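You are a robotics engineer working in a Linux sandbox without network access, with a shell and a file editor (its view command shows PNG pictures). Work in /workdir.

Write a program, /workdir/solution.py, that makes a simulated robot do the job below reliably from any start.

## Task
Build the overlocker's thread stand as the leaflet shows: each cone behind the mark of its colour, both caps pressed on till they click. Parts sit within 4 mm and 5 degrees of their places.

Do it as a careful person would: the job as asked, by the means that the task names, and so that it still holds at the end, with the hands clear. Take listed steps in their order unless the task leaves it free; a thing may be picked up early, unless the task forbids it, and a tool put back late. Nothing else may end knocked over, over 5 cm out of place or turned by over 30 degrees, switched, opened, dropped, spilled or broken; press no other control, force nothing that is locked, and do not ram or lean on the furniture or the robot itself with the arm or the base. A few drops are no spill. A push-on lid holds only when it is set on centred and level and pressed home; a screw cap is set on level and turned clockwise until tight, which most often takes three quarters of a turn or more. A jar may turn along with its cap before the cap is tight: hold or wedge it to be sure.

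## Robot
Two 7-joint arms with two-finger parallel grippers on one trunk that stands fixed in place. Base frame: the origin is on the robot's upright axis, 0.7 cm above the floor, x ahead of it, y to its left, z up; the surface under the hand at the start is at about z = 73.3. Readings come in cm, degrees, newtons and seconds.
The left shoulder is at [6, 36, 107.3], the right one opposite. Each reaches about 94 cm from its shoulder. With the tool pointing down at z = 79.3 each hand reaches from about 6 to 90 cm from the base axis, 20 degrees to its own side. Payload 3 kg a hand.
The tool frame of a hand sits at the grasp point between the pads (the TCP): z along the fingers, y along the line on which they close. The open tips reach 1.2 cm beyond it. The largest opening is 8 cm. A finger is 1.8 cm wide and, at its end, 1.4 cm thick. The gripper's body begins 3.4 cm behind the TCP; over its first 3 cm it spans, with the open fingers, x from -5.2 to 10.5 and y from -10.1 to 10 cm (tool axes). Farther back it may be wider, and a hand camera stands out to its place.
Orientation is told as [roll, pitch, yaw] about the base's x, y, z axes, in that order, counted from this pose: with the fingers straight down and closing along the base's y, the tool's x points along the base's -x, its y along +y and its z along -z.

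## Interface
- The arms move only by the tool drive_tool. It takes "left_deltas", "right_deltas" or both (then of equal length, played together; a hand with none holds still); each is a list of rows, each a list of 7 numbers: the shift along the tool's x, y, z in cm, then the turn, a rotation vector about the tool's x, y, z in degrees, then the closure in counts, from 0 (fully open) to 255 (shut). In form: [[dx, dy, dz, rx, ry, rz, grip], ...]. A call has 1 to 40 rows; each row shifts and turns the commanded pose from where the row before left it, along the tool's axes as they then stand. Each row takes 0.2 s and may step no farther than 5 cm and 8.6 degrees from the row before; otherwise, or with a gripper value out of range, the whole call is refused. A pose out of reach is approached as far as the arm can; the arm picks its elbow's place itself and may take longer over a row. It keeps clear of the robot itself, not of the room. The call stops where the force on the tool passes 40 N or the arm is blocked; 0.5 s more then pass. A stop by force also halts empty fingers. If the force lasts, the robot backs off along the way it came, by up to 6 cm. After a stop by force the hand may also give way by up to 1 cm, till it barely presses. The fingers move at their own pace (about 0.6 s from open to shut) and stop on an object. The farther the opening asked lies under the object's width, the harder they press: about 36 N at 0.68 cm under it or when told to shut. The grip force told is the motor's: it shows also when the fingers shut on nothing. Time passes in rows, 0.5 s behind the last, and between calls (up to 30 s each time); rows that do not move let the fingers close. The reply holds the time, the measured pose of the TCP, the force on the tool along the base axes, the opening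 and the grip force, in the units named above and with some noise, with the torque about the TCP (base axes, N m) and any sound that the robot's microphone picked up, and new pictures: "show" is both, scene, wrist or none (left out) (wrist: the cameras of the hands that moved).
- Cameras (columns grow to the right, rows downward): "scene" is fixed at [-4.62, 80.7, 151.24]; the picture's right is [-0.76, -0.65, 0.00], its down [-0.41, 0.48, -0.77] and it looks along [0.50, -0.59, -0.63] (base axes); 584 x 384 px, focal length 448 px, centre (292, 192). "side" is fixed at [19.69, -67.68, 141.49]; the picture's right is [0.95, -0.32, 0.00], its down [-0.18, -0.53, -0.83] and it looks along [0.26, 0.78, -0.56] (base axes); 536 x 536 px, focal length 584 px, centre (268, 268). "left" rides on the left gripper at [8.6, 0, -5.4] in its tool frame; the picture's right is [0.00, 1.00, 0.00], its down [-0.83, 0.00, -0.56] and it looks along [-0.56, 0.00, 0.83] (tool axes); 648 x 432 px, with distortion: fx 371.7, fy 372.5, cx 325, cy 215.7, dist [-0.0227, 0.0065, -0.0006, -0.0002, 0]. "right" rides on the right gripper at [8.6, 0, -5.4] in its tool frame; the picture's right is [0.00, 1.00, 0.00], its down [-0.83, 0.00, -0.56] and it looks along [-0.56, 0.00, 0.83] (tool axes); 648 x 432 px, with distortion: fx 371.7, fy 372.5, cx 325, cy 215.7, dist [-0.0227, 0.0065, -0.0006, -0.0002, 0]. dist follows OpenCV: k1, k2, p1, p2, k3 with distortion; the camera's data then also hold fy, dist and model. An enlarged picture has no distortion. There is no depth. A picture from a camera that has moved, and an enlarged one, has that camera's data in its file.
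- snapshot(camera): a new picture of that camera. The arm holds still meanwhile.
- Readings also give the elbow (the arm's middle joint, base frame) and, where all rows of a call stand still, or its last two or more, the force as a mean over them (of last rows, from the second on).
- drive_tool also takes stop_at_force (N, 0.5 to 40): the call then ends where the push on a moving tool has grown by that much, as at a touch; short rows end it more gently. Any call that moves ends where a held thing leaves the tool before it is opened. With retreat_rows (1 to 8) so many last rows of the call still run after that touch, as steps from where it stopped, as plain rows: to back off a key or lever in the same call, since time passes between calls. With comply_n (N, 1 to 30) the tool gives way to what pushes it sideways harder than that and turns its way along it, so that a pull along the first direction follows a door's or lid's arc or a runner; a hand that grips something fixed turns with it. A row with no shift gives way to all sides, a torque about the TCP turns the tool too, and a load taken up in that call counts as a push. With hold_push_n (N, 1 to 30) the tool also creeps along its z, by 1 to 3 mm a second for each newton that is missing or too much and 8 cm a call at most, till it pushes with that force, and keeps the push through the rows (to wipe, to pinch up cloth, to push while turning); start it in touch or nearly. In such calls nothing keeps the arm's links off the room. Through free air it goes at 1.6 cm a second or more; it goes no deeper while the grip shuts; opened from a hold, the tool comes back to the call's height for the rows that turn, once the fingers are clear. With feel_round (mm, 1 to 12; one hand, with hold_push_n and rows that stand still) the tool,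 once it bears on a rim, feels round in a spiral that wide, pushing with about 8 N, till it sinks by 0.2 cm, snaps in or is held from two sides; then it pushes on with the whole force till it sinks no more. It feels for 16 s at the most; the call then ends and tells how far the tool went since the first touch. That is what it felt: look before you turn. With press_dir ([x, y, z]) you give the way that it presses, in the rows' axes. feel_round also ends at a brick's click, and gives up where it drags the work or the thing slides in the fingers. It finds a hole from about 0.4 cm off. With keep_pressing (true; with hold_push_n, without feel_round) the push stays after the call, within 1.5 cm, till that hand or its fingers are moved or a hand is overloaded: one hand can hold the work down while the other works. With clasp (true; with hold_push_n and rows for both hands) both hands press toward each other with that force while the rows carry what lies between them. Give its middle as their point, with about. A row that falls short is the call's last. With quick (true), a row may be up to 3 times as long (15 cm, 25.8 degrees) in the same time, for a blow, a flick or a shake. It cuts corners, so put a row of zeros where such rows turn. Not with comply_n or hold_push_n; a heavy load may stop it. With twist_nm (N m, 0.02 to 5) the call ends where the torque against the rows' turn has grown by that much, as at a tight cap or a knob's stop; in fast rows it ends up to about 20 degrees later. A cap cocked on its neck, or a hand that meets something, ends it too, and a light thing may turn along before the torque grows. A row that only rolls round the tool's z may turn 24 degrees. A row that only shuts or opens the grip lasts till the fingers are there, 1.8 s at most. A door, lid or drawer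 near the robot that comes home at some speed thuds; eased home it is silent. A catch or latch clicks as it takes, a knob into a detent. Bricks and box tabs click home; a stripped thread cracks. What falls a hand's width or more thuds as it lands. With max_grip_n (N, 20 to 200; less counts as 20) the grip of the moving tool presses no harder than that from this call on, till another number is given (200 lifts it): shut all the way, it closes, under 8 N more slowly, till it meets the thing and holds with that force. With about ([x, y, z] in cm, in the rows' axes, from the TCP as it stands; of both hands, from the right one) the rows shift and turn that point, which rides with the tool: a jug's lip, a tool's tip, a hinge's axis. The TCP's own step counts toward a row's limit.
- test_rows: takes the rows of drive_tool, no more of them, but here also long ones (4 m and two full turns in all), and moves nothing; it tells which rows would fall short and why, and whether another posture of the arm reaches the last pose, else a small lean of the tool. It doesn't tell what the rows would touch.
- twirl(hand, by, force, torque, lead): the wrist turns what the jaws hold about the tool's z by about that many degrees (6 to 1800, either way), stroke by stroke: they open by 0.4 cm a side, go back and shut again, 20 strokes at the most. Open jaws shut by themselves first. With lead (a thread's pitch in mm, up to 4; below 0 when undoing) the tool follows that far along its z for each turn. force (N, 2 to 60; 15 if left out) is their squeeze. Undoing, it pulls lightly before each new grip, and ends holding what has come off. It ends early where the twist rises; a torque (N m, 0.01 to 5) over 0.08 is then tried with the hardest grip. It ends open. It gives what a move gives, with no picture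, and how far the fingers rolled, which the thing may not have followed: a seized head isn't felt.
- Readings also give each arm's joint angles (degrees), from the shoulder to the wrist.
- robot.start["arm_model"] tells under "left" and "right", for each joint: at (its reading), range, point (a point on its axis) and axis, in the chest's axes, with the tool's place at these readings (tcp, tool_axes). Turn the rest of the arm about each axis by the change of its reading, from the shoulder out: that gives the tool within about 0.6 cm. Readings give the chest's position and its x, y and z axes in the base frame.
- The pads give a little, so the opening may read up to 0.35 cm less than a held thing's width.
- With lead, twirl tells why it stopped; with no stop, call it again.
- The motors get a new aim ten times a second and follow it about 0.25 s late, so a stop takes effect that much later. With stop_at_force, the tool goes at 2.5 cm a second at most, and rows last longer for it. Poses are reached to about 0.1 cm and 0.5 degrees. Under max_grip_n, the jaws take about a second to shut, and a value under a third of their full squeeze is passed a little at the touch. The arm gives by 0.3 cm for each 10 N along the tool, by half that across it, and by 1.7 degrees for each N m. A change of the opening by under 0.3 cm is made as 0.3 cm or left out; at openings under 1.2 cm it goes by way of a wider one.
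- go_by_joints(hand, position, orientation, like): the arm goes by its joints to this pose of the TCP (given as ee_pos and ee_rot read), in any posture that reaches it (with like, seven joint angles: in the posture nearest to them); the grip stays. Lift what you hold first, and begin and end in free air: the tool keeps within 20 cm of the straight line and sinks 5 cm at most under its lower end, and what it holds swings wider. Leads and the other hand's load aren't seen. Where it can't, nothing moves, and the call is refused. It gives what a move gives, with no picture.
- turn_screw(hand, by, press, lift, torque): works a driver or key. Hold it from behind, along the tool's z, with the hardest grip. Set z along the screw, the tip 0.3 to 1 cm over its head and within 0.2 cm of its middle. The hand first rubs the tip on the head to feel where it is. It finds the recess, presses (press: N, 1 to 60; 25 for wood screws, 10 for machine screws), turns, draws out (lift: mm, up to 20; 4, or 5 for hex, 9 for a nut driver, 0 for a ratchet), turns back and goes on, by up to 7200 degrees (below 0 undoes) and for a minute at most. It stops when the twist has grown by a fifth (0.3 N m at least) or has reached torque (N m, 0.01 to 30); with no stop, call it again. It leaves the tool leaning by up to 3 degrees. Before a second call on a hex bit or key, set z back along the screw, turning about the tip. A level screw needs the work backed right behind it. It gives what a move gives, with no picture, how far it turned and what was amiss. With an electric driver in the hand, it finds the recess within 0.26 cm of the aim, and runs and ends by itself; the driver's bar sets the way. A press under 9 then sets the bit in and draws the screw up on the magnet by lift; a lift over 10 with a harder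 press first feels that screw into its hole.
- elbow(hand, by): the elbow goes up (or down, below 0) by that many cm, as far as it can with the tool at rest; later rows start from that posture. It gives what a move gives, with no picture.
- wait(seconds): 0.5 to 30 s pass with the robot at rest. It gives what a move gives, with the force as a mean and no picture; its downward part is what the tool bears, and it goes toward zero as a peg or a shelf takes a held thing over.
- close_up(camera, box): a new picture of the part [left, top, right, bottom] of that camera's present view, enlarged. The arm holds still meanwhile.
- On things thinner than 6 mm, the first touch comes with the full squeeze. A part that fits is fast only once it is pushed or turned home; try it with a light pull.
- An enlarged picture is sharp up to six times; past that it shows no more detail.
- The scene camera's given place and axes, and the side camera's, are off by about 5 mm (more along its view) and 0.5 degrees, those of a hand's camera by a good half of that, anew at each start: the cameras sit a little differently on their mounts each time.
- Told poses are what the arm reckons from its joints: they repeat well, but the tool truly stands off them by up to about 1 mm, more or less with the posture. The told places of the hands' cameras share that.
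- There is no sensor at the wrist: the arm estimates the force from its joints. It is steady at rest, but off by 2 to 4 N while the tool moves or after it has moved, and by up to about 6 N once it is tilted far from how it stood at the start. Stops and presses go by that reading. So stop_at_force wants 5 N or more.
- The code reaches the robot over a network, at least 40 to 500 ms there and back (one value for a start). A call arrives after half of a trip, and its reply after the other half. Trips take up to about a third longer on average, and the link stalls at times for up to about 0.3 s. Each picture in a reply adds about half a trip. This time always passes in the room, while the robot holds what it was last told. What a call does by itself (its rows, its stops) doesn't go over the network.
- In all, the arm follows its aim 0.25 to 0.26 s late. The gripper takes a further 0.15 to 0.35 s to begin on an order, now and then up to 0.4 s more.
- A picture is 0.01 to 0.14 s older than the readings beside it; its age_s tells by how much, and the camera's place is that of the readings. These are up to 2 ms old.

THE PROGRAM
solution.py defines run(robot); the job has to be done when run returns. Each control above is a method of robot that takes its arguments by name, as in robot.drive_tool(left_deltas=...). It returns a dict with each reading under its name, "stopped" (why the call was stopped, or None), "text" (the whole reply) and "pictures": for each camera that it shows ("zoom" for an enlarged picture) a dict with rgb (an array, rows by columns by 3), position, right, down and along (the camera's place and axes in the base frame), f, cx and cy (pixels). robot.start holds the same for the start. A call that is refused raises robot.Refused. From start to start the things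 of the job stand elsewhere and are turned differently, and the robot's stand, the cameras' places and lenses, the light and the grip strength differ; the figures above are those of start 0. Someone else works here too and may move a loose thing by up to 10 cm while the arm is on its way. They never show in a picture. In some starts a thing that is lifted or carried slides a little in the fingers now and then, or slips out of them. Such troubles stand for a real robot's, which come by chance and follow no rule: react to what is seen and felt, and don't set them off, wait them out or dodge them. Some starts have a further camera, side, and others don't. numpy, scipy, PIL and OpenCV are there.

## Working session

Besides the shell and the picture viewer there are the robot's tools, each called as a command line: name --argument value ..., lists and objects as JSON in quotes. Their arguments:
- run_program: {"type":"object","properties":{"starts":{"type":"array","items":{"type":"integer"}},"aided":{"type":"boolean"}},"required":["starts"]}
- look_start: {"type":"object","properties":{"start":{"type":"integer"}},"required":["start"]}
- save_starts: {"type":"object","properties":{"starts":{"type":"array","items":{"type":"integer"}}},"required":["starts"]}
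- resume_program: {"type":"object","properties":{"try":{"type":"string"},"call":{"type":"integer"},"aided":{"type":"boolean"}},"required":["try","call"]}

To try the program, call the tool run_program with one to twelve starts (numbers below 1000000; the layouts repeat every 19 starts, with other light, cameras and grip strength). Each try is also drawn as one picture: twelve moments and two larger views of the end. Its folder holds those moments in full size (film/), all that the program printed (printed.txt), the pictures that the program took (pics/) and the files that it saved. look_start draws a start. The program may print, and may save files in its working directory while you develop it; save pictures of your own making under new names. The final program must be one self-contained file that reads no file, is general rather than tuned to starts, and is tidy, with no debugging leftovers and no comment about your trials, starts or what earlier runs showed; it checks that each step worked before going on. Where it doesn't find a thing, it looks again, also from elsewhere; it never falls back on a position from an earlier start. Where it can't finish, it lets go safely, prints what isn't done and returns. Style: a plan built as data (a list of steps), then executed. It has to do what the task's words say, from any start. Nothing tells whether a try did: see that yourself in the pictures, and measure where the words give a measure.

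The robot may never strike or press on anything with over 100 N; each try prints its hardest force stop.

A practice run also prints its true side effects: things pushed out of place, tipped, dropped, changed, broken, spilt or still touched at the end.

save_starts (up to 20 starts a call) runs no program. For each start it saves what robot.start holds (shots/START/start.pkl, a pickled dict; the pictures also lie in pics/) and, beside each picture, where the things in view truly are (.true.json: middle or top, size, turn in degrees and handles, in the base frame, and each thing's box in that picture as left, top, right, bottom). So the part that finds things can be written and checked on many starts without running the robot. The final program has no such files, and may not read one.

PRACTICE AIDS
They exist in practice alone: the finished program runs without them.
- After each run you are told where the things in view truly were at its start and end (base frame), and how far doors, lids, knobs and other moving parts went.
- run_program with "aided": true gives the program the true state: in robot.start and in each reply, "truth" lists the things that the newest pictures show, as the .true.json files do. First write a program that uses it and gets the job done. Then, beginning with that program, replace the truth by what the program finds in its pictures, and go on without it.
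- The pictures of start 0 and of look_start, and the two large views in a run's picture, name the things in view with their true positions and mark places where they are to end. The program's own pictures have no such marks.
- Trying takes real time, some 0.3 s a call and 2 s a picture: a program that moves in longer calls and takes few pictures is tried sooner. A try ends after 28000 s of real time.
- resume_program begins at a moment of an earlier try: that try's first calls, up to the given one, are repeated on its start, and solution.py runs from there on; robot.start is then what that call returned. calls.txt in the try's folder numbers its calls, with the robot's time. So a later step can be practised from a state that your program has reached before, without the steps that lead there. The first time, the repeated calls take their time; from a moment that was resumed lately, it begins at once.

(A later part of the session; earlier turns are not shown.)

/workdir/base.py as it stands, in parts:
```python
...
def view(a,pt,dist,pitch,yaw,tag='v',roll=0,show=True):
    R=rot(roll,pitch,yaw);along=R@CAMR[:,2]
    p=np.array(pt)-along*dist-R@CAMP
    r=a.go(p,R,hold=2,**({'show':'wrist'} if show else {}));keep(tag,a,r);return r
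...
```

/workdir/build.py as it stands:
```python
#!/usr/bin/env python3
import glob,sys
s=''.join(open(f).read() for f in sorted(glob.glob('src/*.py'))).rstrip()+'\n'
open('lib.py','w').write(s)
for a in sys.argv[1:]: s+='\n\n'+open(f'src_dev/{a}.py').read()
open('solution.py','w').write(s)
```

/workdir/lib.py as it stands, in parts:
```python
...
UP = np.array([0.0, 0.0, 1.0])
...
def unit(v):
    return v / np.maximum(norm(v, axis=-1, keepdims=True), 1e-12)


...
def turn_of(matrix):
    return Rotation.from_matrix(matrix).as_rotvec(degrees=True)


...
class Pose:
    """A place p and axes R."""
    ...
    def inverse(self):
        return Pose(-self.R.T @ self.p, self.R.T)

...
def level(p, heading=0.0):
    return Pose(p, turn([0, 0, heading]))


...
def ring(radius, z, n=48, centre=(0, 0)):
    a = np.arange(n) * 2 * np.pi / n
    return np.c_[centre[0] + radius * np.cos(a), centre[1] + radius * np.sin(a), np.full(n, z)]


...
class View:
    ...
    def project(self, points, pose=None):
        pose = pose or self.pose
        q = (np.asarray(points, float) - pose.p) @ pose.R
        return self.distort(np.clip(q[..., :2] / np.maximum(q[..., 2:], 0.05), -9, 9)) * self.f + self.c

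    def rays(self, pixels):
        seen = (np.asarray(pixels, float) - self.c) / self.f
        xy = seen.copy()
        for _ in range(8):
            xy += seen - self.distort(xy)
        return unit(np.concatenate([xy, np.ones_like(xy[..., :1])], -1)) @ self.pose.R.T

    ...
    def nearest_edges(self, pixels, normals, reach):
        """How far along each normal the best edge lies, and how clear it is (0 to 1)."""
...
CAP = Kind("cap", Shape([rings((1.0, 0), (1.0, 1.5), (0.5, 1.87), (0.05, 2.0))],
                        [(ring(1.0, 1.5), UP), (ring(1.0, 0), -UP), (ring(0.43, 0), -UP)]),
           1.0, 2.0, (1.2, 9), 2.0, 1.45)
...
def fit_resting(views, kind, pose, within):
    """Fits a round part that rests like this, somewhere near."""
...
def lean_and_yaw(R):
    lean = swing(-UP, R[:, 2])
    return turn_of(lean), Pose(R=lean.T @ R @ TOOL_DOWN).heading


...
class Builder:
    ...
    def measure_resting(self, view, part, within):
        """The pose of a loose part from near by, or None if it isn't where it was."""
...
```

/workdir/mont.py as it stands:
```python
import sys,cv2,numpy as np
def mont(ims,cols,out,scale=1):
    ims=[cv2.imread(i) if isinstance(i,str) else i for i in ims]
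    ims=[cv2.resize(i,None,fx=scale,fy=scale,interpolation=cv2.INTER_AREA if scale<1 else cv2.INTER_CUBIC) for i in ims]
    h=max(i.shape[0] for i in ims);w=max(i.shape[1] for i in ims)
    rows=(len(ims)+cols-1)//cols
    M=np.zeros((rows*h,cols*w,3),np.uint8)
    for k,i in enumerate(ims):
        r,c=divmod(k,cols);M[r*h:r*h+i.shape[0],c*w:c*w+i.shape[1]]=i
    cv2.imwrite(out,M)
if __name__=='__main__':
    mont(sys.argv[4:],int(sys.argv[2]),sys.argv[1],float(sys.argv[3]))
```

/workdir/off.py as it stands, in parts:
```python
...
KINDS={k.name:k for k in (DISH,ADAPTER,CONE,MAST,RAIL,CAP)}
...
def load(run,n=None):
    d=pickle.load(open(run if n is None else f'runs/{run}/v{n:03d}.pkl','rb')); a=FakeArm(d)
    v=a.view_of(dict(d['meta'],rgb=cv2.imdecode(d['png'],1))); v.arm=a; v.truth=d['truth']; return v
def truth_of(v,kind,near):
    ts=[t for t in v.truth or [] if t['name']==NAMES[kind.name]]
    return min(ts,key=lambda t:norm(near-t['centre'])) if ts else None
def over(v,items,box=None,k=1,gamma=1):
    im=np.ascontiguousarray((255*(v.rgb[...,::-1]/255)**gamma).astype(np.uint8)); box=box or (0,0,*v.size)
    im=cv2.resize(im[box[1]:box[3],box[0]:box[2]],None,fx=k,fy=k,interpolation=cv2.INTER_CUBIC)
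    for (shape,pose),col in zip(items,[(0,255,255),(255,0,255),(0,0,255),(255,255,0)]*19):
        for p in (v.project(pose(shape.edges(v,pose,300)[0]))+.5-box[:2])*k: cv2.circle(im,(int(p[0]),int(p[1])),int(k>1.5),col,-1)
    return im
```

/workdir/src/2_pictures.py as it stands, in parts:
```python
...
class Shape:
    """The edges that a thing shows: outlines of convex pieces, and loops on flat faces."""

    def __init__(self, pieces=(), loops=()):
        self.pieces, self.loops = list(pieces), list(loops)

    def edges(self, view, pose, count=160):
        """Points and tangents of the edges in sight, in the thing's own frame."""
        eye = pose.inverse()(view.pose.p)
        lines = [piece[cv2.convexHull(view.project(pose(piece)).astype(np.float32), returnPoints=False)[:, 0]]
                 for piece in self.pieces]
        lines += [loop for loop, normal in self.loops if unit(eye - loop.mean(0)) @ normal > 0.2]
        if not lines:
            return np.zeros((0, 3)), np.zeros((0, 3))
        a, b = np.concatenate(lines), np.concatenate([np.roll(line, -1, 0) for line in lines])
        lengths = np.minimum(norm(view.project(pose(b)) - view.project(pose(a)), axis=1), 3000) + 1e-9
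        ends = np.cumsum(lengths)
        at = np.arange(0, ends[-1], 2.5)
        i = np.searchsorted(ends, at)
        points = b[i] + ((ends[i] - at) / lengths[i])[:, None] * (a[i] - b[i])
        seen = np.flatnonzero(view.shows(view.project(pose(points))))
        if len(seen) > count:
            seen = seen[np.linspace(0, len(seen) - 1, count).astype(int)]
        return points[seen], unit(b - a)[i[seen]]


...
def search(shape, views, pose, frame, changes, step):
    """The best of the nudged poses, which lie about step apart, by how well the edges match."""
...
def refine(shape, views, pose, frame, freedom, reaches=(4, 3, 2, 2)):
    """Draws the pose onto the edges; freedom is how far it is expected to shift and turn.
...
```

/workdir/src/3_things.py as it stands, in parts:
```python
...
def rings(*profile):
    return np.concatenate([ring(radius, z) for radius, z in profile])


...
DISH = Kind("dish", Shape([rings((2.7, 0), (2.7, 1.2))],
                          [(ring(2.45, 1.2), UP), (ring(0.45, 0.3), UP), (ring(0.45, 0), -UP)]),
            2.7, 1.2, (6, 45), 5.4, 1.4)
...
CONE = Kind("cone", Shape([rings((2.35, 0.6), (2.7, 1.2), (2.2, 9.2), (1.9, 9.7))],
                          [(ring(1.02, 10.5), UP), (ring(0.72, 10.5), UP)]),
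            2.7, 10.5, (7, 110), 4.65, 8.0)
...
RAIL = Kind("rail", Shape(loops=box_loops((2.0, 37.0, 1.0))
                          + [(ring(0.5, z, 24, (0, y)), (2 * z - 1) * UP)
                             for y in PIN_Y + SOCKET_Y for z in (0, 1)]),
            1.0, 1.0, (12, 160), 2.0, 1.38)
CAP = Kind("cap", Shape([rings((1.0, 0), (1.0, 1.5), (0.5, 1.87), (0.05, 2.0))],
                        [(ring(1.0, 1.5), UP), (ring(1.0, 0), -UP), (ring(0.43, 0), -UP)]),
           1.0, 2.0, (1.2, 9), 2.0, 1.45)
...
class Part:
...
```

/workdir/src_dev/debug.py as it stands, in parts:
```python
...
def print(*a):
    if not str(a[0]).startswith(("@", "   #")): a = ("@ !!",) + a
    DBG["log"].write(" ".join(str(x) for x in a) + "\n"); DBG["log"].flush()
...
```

View /workdir/v/a.jpg

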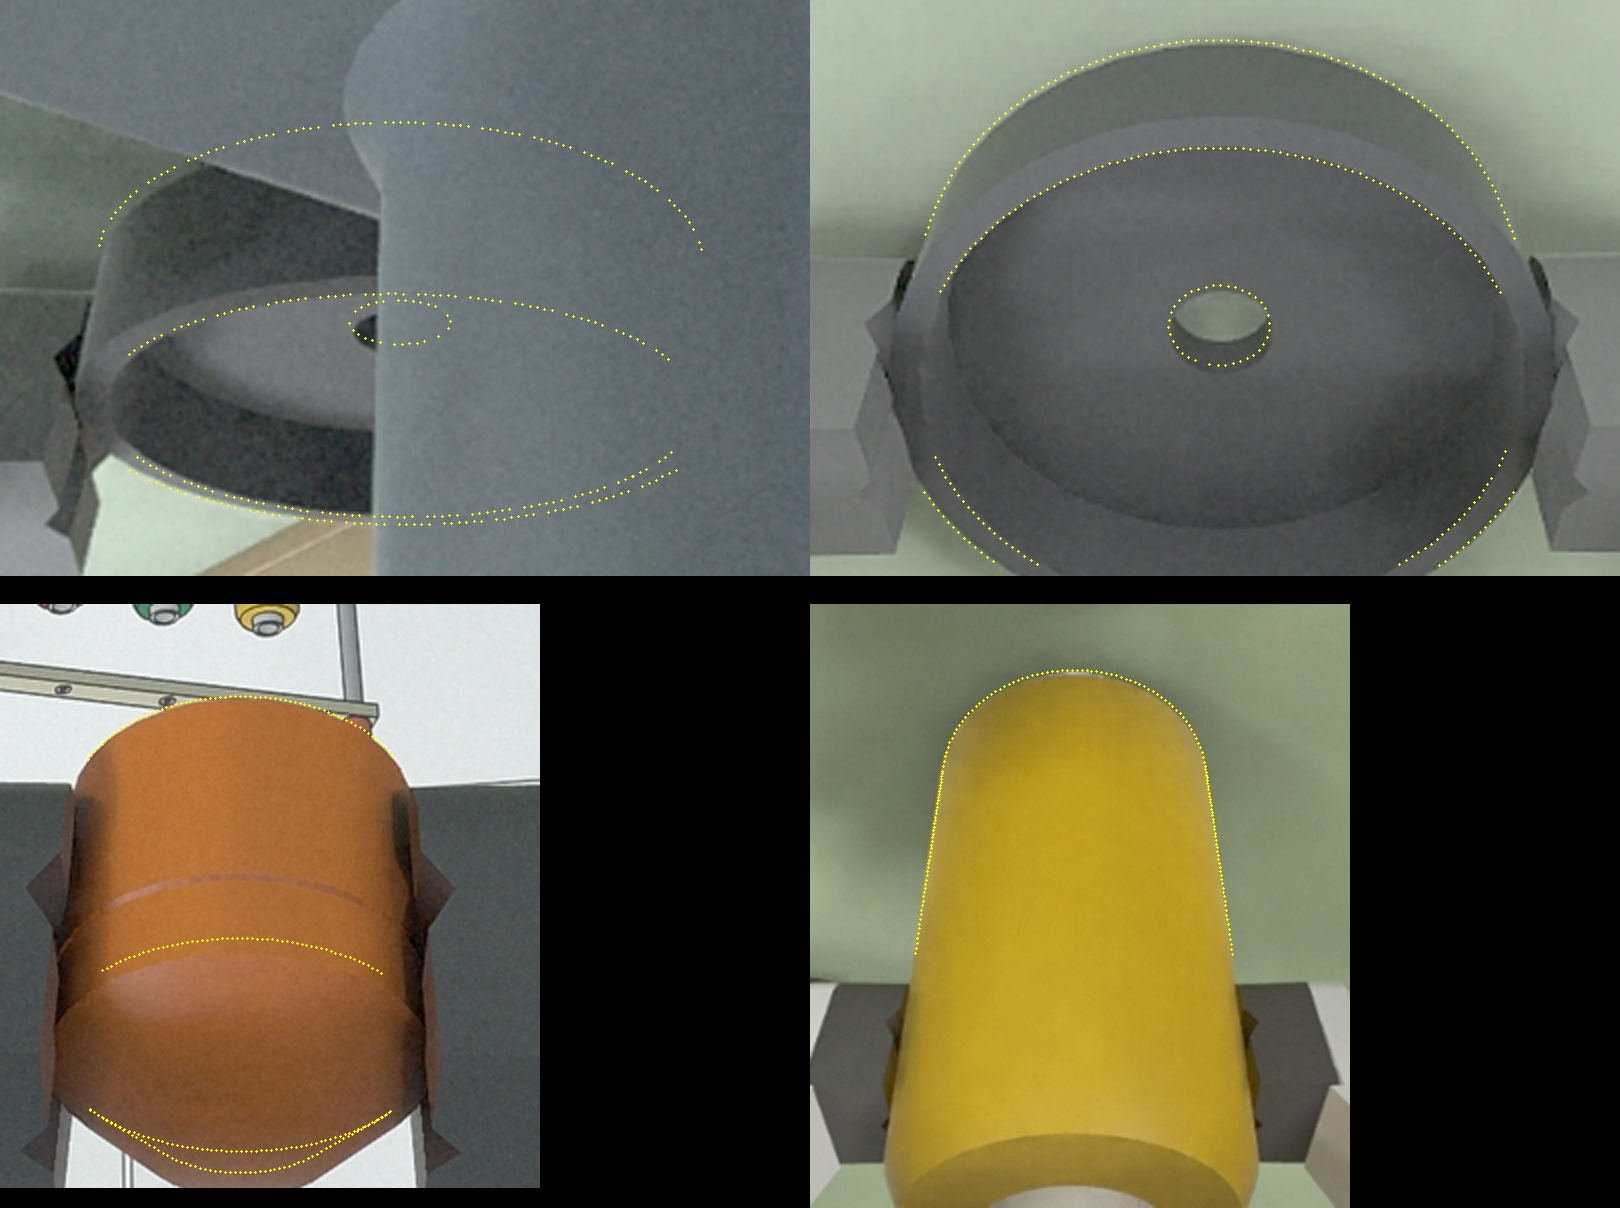

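```bash
cd /workdir && cat > t6.py <<'EOF'
from off import *
def episodes(prefix):
    for f in sorted(glob.glob(f'runs/{prefix}*/log.txt')):
        run=f.split('/')[1]
        for blk in open(f).read().split('@ take')[1:]:
            ns=[int(x) for x in re.findall(r'@ grip \w+ v(\d+)',blk)]; r=re.findall(r'@ resting \w+ v(\d+)',blk)
            if ns: yield run,blk.split()[1],int(r[-1]),ns
if __name__=='__main__':
  ims=[]
  for run,kind,r,ns in episodes('007'):
    if kind!='cap': continue
    v0=load(run,r); v1=load(run,ns[0]); vz=load(run,ns[1]+1)
    pose=v1.tool*v1.arm.held.pose
    pose,s=fit_resting([v0],CAP,pose,0.3)
    g=v1.tool.inverse()*pose; g.p[1]=0
    P=vz.tool*g
    # edges along the central meridian
    eye=P.inverse()(vz.pose.p); d=unit(eye*[1,1,0])
    out=[]
    for rr,z in ((1,0),(1,1.15),(1,1.5)):
        pt=P(d*rr+UP*z); a=vz.project(pt); b=vz.project(P(d*rr+UP*(z+.1))); n=unit(b-a)
        o,w=vz.nearest_edges(a[None],n[None],12); out.append(z+o[0]/norm(b-a)*.1)
    # far silhouette: support line
    pt=P(-d*.5+UP*1.87); a=vz.project(pt); o,w=vz.nearest_edges(a[None],n[None],30); ray=vz.rays(a+o[0]*n)@P.R
    el=np.degrees(np.arcsin(-ray[2])); z0=eye[2]-ray[2]/(ray@d)*(eye@d)
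    print(run,round(s,2),g.p,np.array(out),'elev',round(el,1),'z at axis',round(z0,3))
    ims.append(over(vz,[(CAP.shape,P)],(190,100,460,432),1.4,0.7))
  mont(ims[:8],4,'v/a.jpg')
EOF
python t6.py
```

```text
007_start2 0.99 [0.   0.   1.49] [-0.06  1.13  1.58] elev 26.2 z at axis 2.245
007_start2 0.97 [0.06 0.   1.46] [-0.    1.17  1.58] elev 27.2 z at axis 2.248
007_start3 0.99 [-0.03  0.    1.5 ] [-0.01  1.15  1.56] elev 30.4 z at axis 2.256
007_start3 0.98 [0.4  0.   1.54] [-0.02  1.14  1.55] elev 17.5 z at axis 2.106
007_start4 0.98 [-0.02  0.    1.46] [0.   1.16 1.57] elev 28.9 z at axis 2.244
007_start4 0.98 [-0.3   0.    1.53] [-0.03  1.08  1.56] elev 40.8 z at axis 2.407
007_start5 0.98 [-0.28  0.    1.48] [-0.11  1.06  1.46] elev 41.5 z at axis 2.374
007_start5 0.99 [-0.06  0.    1.44] [0.01 1.12 1.57] elev 29.0 z at axis 2.268
007_start6 0.97 [-0.65  0.    1.43] [-0.16  1.02  1.42] elev 51.8 z at axis 2.746
007_start6 0.99 [0.05 0.   1.39] [-0.14  1.12  1.53] elev 27.2 z at axis 2.203
007_start7 0.99 [0.03 0.   1.48] [-0.06  1.1   1.51] elev 27.5 z at axis 2.188
007_start7 0.99 [-0.02  0.    1.51] [-0.    1.17  1.58] elev 28.6 z at axis 2.259
007_start8 0.99 [0.   0.   1.51] [0.02 1.17 1.57] elev 29.8 z at axis 2.272
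007_start8 0.99 [0.02 0.   1.51] [0.03 1.19 1.59] elev 30.0 z at axis 2.285
```

View /workdir/v/a.jpg

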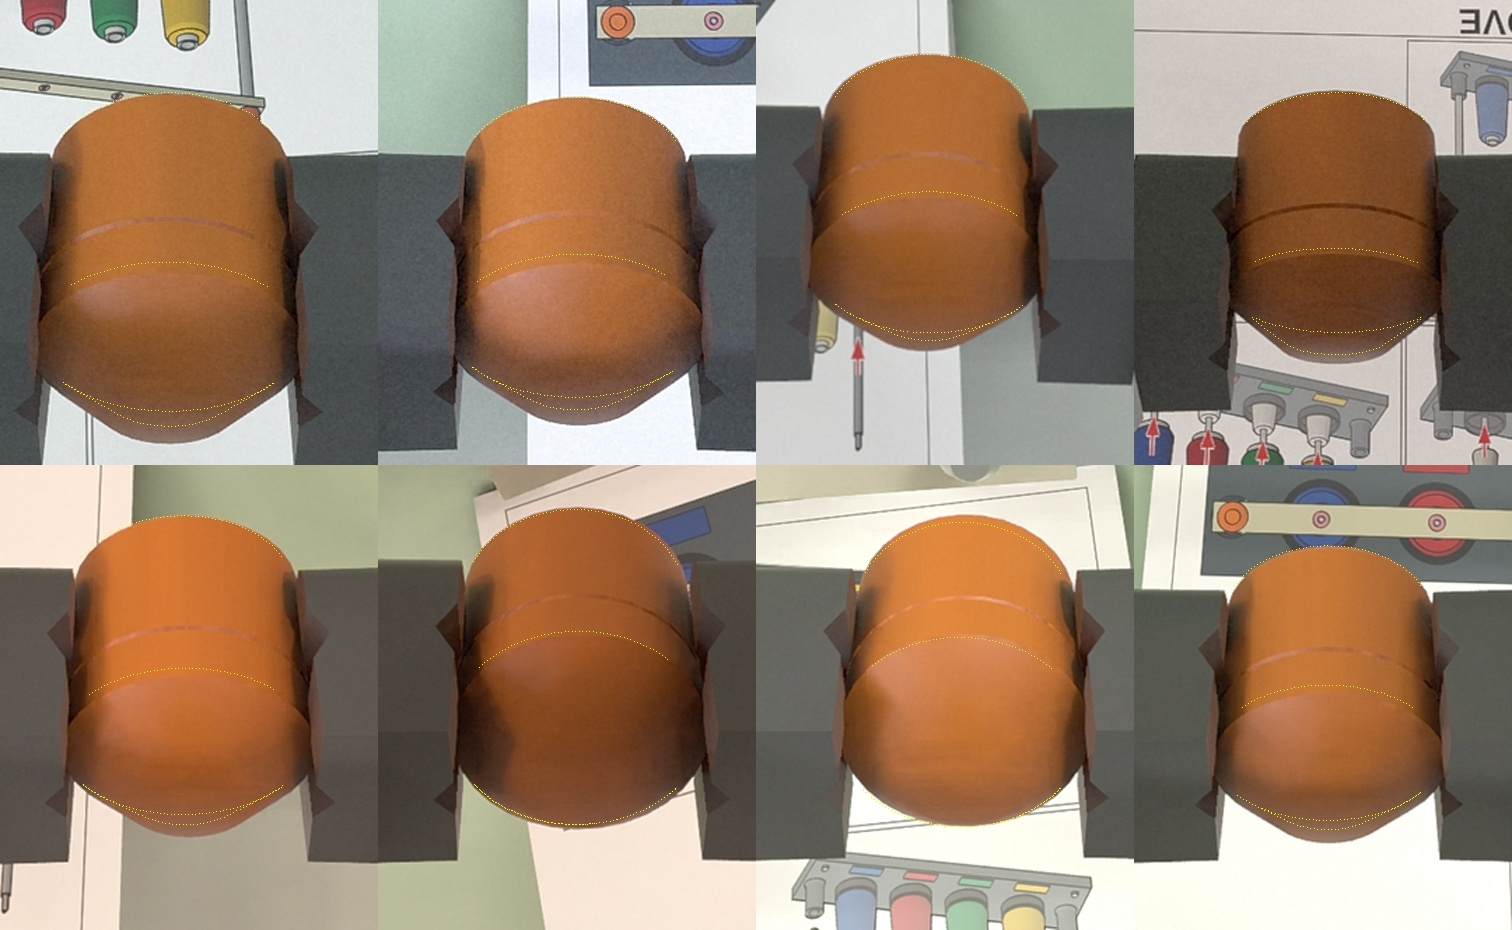

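```bash
cd /workdir && python - <<'EOF'
p='src/2_pictures.py'; s=open(p).read()
old=s[s.index("        lines = [piece[cv2.convexHull"):s.index("        lengths = np.minimum(")]
new='''        lines = [piece[cv2.convexHull(view.project(pose(piece)).astype(np.float32), returnPoints=False)[:, 0]]
                 for piece in self.pieces]
        facing = [np.ones(len(line), bool) for line in lines]
        lines += [loop for loop, _ in self.loops]
        facing = np.concatenate(facing + [(unit(eye - loop) * normals).sum(1) > 0.17 for loop, normals in self.loops])
        if not facing.any():
            return np.zeros((0, 3)), np.zeros((0, 3))
        a, b = np.concatenate(lines)[facing], np.concatenate([np.roll(line, -1, 0) for line in lines])[facing]
'''
s=s.replace(old,new).replace("outlines of convex pieces, and loops on flat faces.","outlines of convex pieces, and loops with the normals of their faces.")
open(p,'w').write(s)
p='src/3_things.py'; s=open(p).read()
s=s.replace("[(ring(2.45, 1.2), UP), (ring(0.45, 0.3), UP), (ring(0.45, 0), -UP)]","[(ring(2.7, 1.2), UP), (ring(2.45, 1.2), UP), (ring(0.45, 0.3), UP),\n                           (ring(2.7, 0), -UP), (ring(0.45, 0), -UP)]")
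s=s.replace("[(ring(1.02, 10.5), UP), (ring(0.72, 10.5), UP)]","[(ring(1.9, 9.7), UP), (ring(1.02, 10.5), UP), (ring(0.72, 10.5), UP)]")
s=s.replace("rings((1.0, 0), (1.0, 1.5), (0.5, 1.87), (0.05, 2.0))","rings((1.0, 0), (1.0, 1.6), (0.5, 2.0))")
s=s.replace("[(ring(1.0, 1.5), UP), (ring(1.0, 0), -UP)","[(ring(1.0, 1.6), ring(0.62, 0.78)), (ring(1.0, 0), -UP)")
open(p,'w').write(s)
EOF
./build.py debug
cat > t7.py <<'EOF'
from off import *
for run in ['005_start0']+[f'007_start{i}' for i in range(1,9)]:
    log=open(f'runs/{run}/log.txt').read(); seen=[]
    takes=[(int(re.search(r'@ resting \w+ v(\d+)',b).group(1)),b.split('lean')[0]) for b in log.split('@ take')[1:]]
    for f in sorted(glob.glob(f'runs/{run}/v*.pkl')):
        d=pickle.load(open(f,'rb')); n=int(f[-7:-4])
        if not d['stand']: z0=None
        for t in d['truth']:
            c=np.array(t['centre']); m=[s for s in seen if s[0]==t['name'] and norm(s[1]-c)<0.6]
            if m: m[0][3]=n
            else: seen.append([t['name'],c,n,n,d['stand'],d['tool'][0]])
    for name,c,a,b,st,tool in seen:
        if a>40 and st and norm(c[:2]-tool[:2])>1.2 and abs(Pose(*st).inverse()(c)[0])>1:
            olds=[(s[1],s[3]) for s in seen if s[0]==name and s[3]<a and norm(s[1]-c)<11 and abs(s[1][2]-c[2])<.3]
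            print(run,name,c,'first',a,'old',olds,[t for t in takes if t[0]==a])
EOF
python t7.py
cat > t8.py <<'EOF'
from t6 import *
import collections
R=collections.defaultdict(list)
for run,kind,r,ns in episodes('007'):
    if len(ns)<3: continue
    K=KINDS[kind]; v0=load(run,r); v1=load(run,ns[0]); vs=[load(run,ns[2])]+([load(run,ns[2]+1)] if kind in('cap','mast') else [])
    pose=v1.tool*v1.arm.held.pose
    pose=Builder.measure_resting(None,v0,Part(K,v1.arm.held.colour,pose),0.7) or pose
    g=v1.tool.inverse()*pose
    if K is not RAIL: g.p[1]=0
    fr=lambda t: level(t.p,lean_and_yaw(t.R)[1])
    p1,s1=refine(K.shape,[v1],v1.tool*g,fr(v1.tool),(0.2,0.03,0,0,0,0.3),(6,4,3,2,2)); d1=(p1.p-(v1.tool*g).p)@fr(v1.tool).R
    T=vs[0].tool; out=[*d1[:2],s1]
    for fx in (0.003,0.1):
        p,s=refine(K.shape,vs,T*g,fr(T),(fx,0.03,0.2,0.1,1.0,0.3),(6,4,3,2,2)); out+=[*((p.p-(T*g).p)@fr(T).R),(turn_of(p.R@(T*g).R.T)@fr(T).R)[1],s]
    pitch=round((lean_and_yaw(v1.tool.R)[0]@fr(v1.tool).R)[1]/12)*12
    R[kind,pitch].append(out)
for k in sorted(R): a=np.array(R[k]); print(k,len(a),'\n   med',np.median(a,0),'\n   sd ',a.std(0))
EOF
python t8.py
```

```text
005_start0 cone adapter [31.4 16.  74.9] first 165 old [(array([32.6, 18.8, 74.9]), 145), (array([33. , 10.4, 74.9]), 162)] [(165, ' right adapter [33.16 10.36 74.88] ')]
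007_start3 cone dish [ 58.1 -22.3  74.4] first 109 old [(array([ 67.7, -23.6,  74.4]), 106), (array([ 57.1, -16.7,  74.4]), 82)] [(109, ' right dish [ 67.59 -23.63  74.47] ')]
007_start4 cone dish [ 78.9 -14.9  75.3] first 124 old [(array([ 87.5, -16. ,  75.3]), 121)] [(124, ' right dish [ 87.5  -15.97  75.36] ')]
007_start6 cone adapter [39.  -7.8 75.3] first 171 old [(array([ 42.3, -12.3,  75.3]), 169)] [(171, ' left adapter [ 42.36 -12.29  75.25] ')]
('adapter', -12) 2 
   med [-0.02 -0.    0.87  0.   -0.01 -0.02 -0.05  0.79 -0.04 -0.01 -0.01 -0.02  0.85] 
   sd  [0.04 0.   0.01 0.   0.02 0.   0.06 0.03 0.   0.01 0.   0.06 0.01]
('adapter', 0) 1 
   med [-0.03  0.01  0.82  0.01  0.    0.   -0.24  0.81 -0.03  0.    0.03 -0.29  0.89] 
   sd  [0. 0. 0. 0. 0. 0. 0. 0. 0. 0. 0. 0. 0.]
('adapter', 12) 25 
   med [-0.02  0.    0.8  -0.   -0.   -0.01  0.    0.72 -0.09 -0.    0.08 -0.1   0.91] 
   sd  [0.02 0.02 0.05 0.03 0.02 0.05 0.64 0.1  0.04 0.02 0.03 0.27 0.11]
('cap', -12) 1 
   med [ 0.05  0.    0.94 -0.01  0.02  0.01  0.45  0.73  0.21  0.01 -0.05 -0.63  1.  ] 
   sd  [0. 0. 0. 0. 0. 0. 0. 0. 0. 0. 0. 0. 0.]
('cap', 0) 10 
   med [ 0.   -0.    0.74 -0.   -0.01  0.03  0.05  0.75  0.15 -0.01 -0.05 -0.82  0.96] 
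   sd  [0.02 0.01 0.13 0.01 0.02 0.03 0.3  0.09 0.03 0.02 0.03 0.08 0.02]
('cap', 12) 2 
   med [-0.02 -0.    0.86  0.01 -0.02 -0.01 -0.38  0.97  0.08 -0.02 -0.07 -0.64  0.98] 
   sd  [0.02 0.   0.11 0.01 0.   0.02 0.26 0.02 0.03 0.   0.01 0.07 0.01]
('cap', 24) 1 
   med [-0.04 -0.    1.    0.01  0.01 -0.09 -0.47  1.   -0.01  0.01 -0.05 -0.52  1.  ] 
   sd  [0. 0. 0. 0. 0. 0. 0. 0. 0. 0. 0. 0. 0.]
('cone', -12) 1 
   med [ 0.14 -0.02  0.68  0.14 -0.02  0.   -1.01  0.92  0.15 -0.01 -0.03 -0.61  0.92] 
   sd  [0. 0. 0. 0. 0. 0. 0. 0. 0. 0. 0. 0. 0.]
('cone', 0) 25 
   med [ 0.01 -0.01  0.79  0.1  -0.    0.04 -0.72  0.96  0.1  -0.    0.04 -0.75  0.98] 
   sd  [0.04 0.03 0.06 0.06 0.04 0.05 0.45 0.15 0.06 0.04 0.05 0.5  0.15]
('cone', 12) 1 
   med [ 0.01 -0.03  0.87  0.01 -0.01  0.   -0.09  0.86  0.   -0.01  0.07 -0.39  0.91] 
   sd  [0. 0. 0. 0. 0. 0. 0. 0. 0. 0. 0. 0. 0.]
('cone', 24) 1 
   med [-0.03  0.06  0.92 -0.   -0.03  0.01  0.01  0.61  0.01 -0.01 -0.21  0.73  0.64] 
   sd  [0. 0. 0. 0. 0. 0. 0. 0. 0. 0. 0. 0. 0.]
('dish', -24) 1 
   med [ 0.08  0.01  0.8  -0.02 -0.    0.06  0.75  0.72  0.25  0.01 -0.01 -0.16  0.88] 
   sd  [0. 0. 0. 0. 0. 0. 0. 0. 0. 0. 0. 0. 0.]
('dish', -12) 10 
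   med [-0.01  0.    0.71 -0.01 -0.01  0.01  0.25  0.65  0.09 -0.01 -0.04 -0.1   0.66] 
   sd  [0.03 0.02 0.1  0.01 0.01 0.02 0.33 0.03 0.01 0.01 0.03 0.13 0.02]
('dish', 0) 1 
   med [ 0.03  0.    0.79 -0.01  0.01  0.04  0.29  0.67  0.08  0.01 -0.01 -0.07  0.71] 
   sd  [0. 0. 0. 0. 0. 0. 0. 0. 0. 0. 0. 0. 0.]
('dish', 12) 15 
   med [ 0.    0.    0.77 -0.    0.01  0.01  0.1   0.77  0.05  0.01 -0.06 -0.33  0.83] 
   sd  [0.02 0.01 0.05 0.01 0.01 0.04 0.32 0.06 0.03 0.01 0.03 0.13 0.03]
('mast', -12) 2 
   med [ 0.03 -0.02  0.69  0.07 -0.02 -0.01 -0.27  0.92  0.07 -0.02 -0.   -0.34  0.92] 
   sd  [0.11 0.02 0.01 0.01 0.02 0.01 0.05 0.02 0.02 0.02 0.02 0.01 0.02]
('mast', 0) 11 
   med [-0.03 -0.    0.68  0.08  0.01 -0.01 -0.28  0.94  0.07  0.01 -0.01 -0.29  0.94] 
   sd  [0.02 0.03 0.06 0.02 0.04 0.02 0.06 0.02 0.02 0.04 0.02 0.07 0.02]
('mast', 36) 1 
   med [ 0.02 -0.02  0.67 -0.04  0.05 -0.05  0.14  0.88 -0.05  0.05  0.04  0.04  0.88] 
   sd  [0. 0. 0. 0. 0. 0. 0. 0. 0. 0. 0. 0. 0.]
('rail', -24) 3 
   med [-0.08  0.    0.81  0.   -0.02 -0.   -0.07  0.97 -0.01 -0.02 -0.   -0.04  0.98] 
   sd  [0.04 0.01 0.11 0.   0.03 0.04 0.01 0.08 0.03 0.03 0.03 0.08 0.08]
('rail', 24) 3 
   med [-0.02 -0.02  0.9   0.   -0.03 -0.02 -0.03  0.84 -0.01 -0.03 -0.02 -0.27  0.9 ] 
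   sd  [0.03 0.02 0.02 0.   0.02 0.02 0.06 0.04 0.02 0.02 0.03 0.14 0.03]
('rail', 36) 1 
   med [-0.05 -0.03  0.82  0.01 -0.03  0.1  -0.43  0.84  0.02 -0.03  0.1  -0.26  0.84] 
   sd  [0. 0. 0. 0. 0. 0. 0. 0. 0. 0. 0. 0. 0.]
```

```bash
cd /workdir && grep -h 'resting.*False' runs/007*/log.txt | cut -c1-150; cat > t9.py <<'EOF'
from off import *
ims=[]
for run in ('007_start2','007_start4'):
    n=int(re.search(r'resting adapter v(\d+) sup \S+ False',open(f'runs/{run}/log.txt').read()).group(1)); ims.append(f'runs/{run}/d{n:03d}_rest.jpg')
ims.append('runs/005_start0/d211_rest.jpg')
for run in ('007_start7','007_start5'):
    log=open(f'runs/{run}/log.txt').read()
    n=int(re.search(r'resting rail v(\d+)',log).group(1)); v=load(run,n); ims.append(over(v,[])); print(truth_of(v,RAIL,UP))
    if run[-1]=='7': n=int(re.search(r'seated cap v(\d+)',log).group(1)); v=load(run,n); ims.append(over(v,[]))
mont(ims,3,'v/a.jpg',0.85)
EOF
python t9.py
```

```text
@ resting adapter v144 sup 0.41 False tilt 0.0 err [ 0.73  6.32 -0.47] truetilt 0 moved [ 0.46 -0.21  0.  ]
@ resting dish v109 sup 0.05 False tilt 0.0 err [ 9.54 -1.32  0.07] truetilt 0 moved [0.05 0.   0.  ]
@ resting dish v124 sup 0.02 False tilt 0.0 err [ 8.52 -1.07  0.06] truetilt 0 moved [-0.08 -0.    0.  ]
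@ resting adapter v139 sup 0.14 False tilt 0.0 err [18.92 28.93  0.06] truetilt 0 moved [ 0.52 -0.02  0.  ]
@ resting adapter v171 sup 0.01 False tilt 0.0 err [ 3.48 -4.56 -0.05] truetilt 0 moved [ 0.12 -0.07  0.  ]
{'name': 'thread guide rail', 'centre': [75.1, 24.0, 75.0], 'size': [37.0, 2.0, 1.0], 'yaw': -95.0, 'tilt': 180, 'foot_top_z': [74.5, 75.5]}
{'name': 'thread guide rail', 'centre': [68.2, 29.6, 74.9], 'size': [37.0, 2.0, 1.0], 'yaw': -94.0, 'tilt': 0, 'foot_top_z': [74.4, 75.4]}
```

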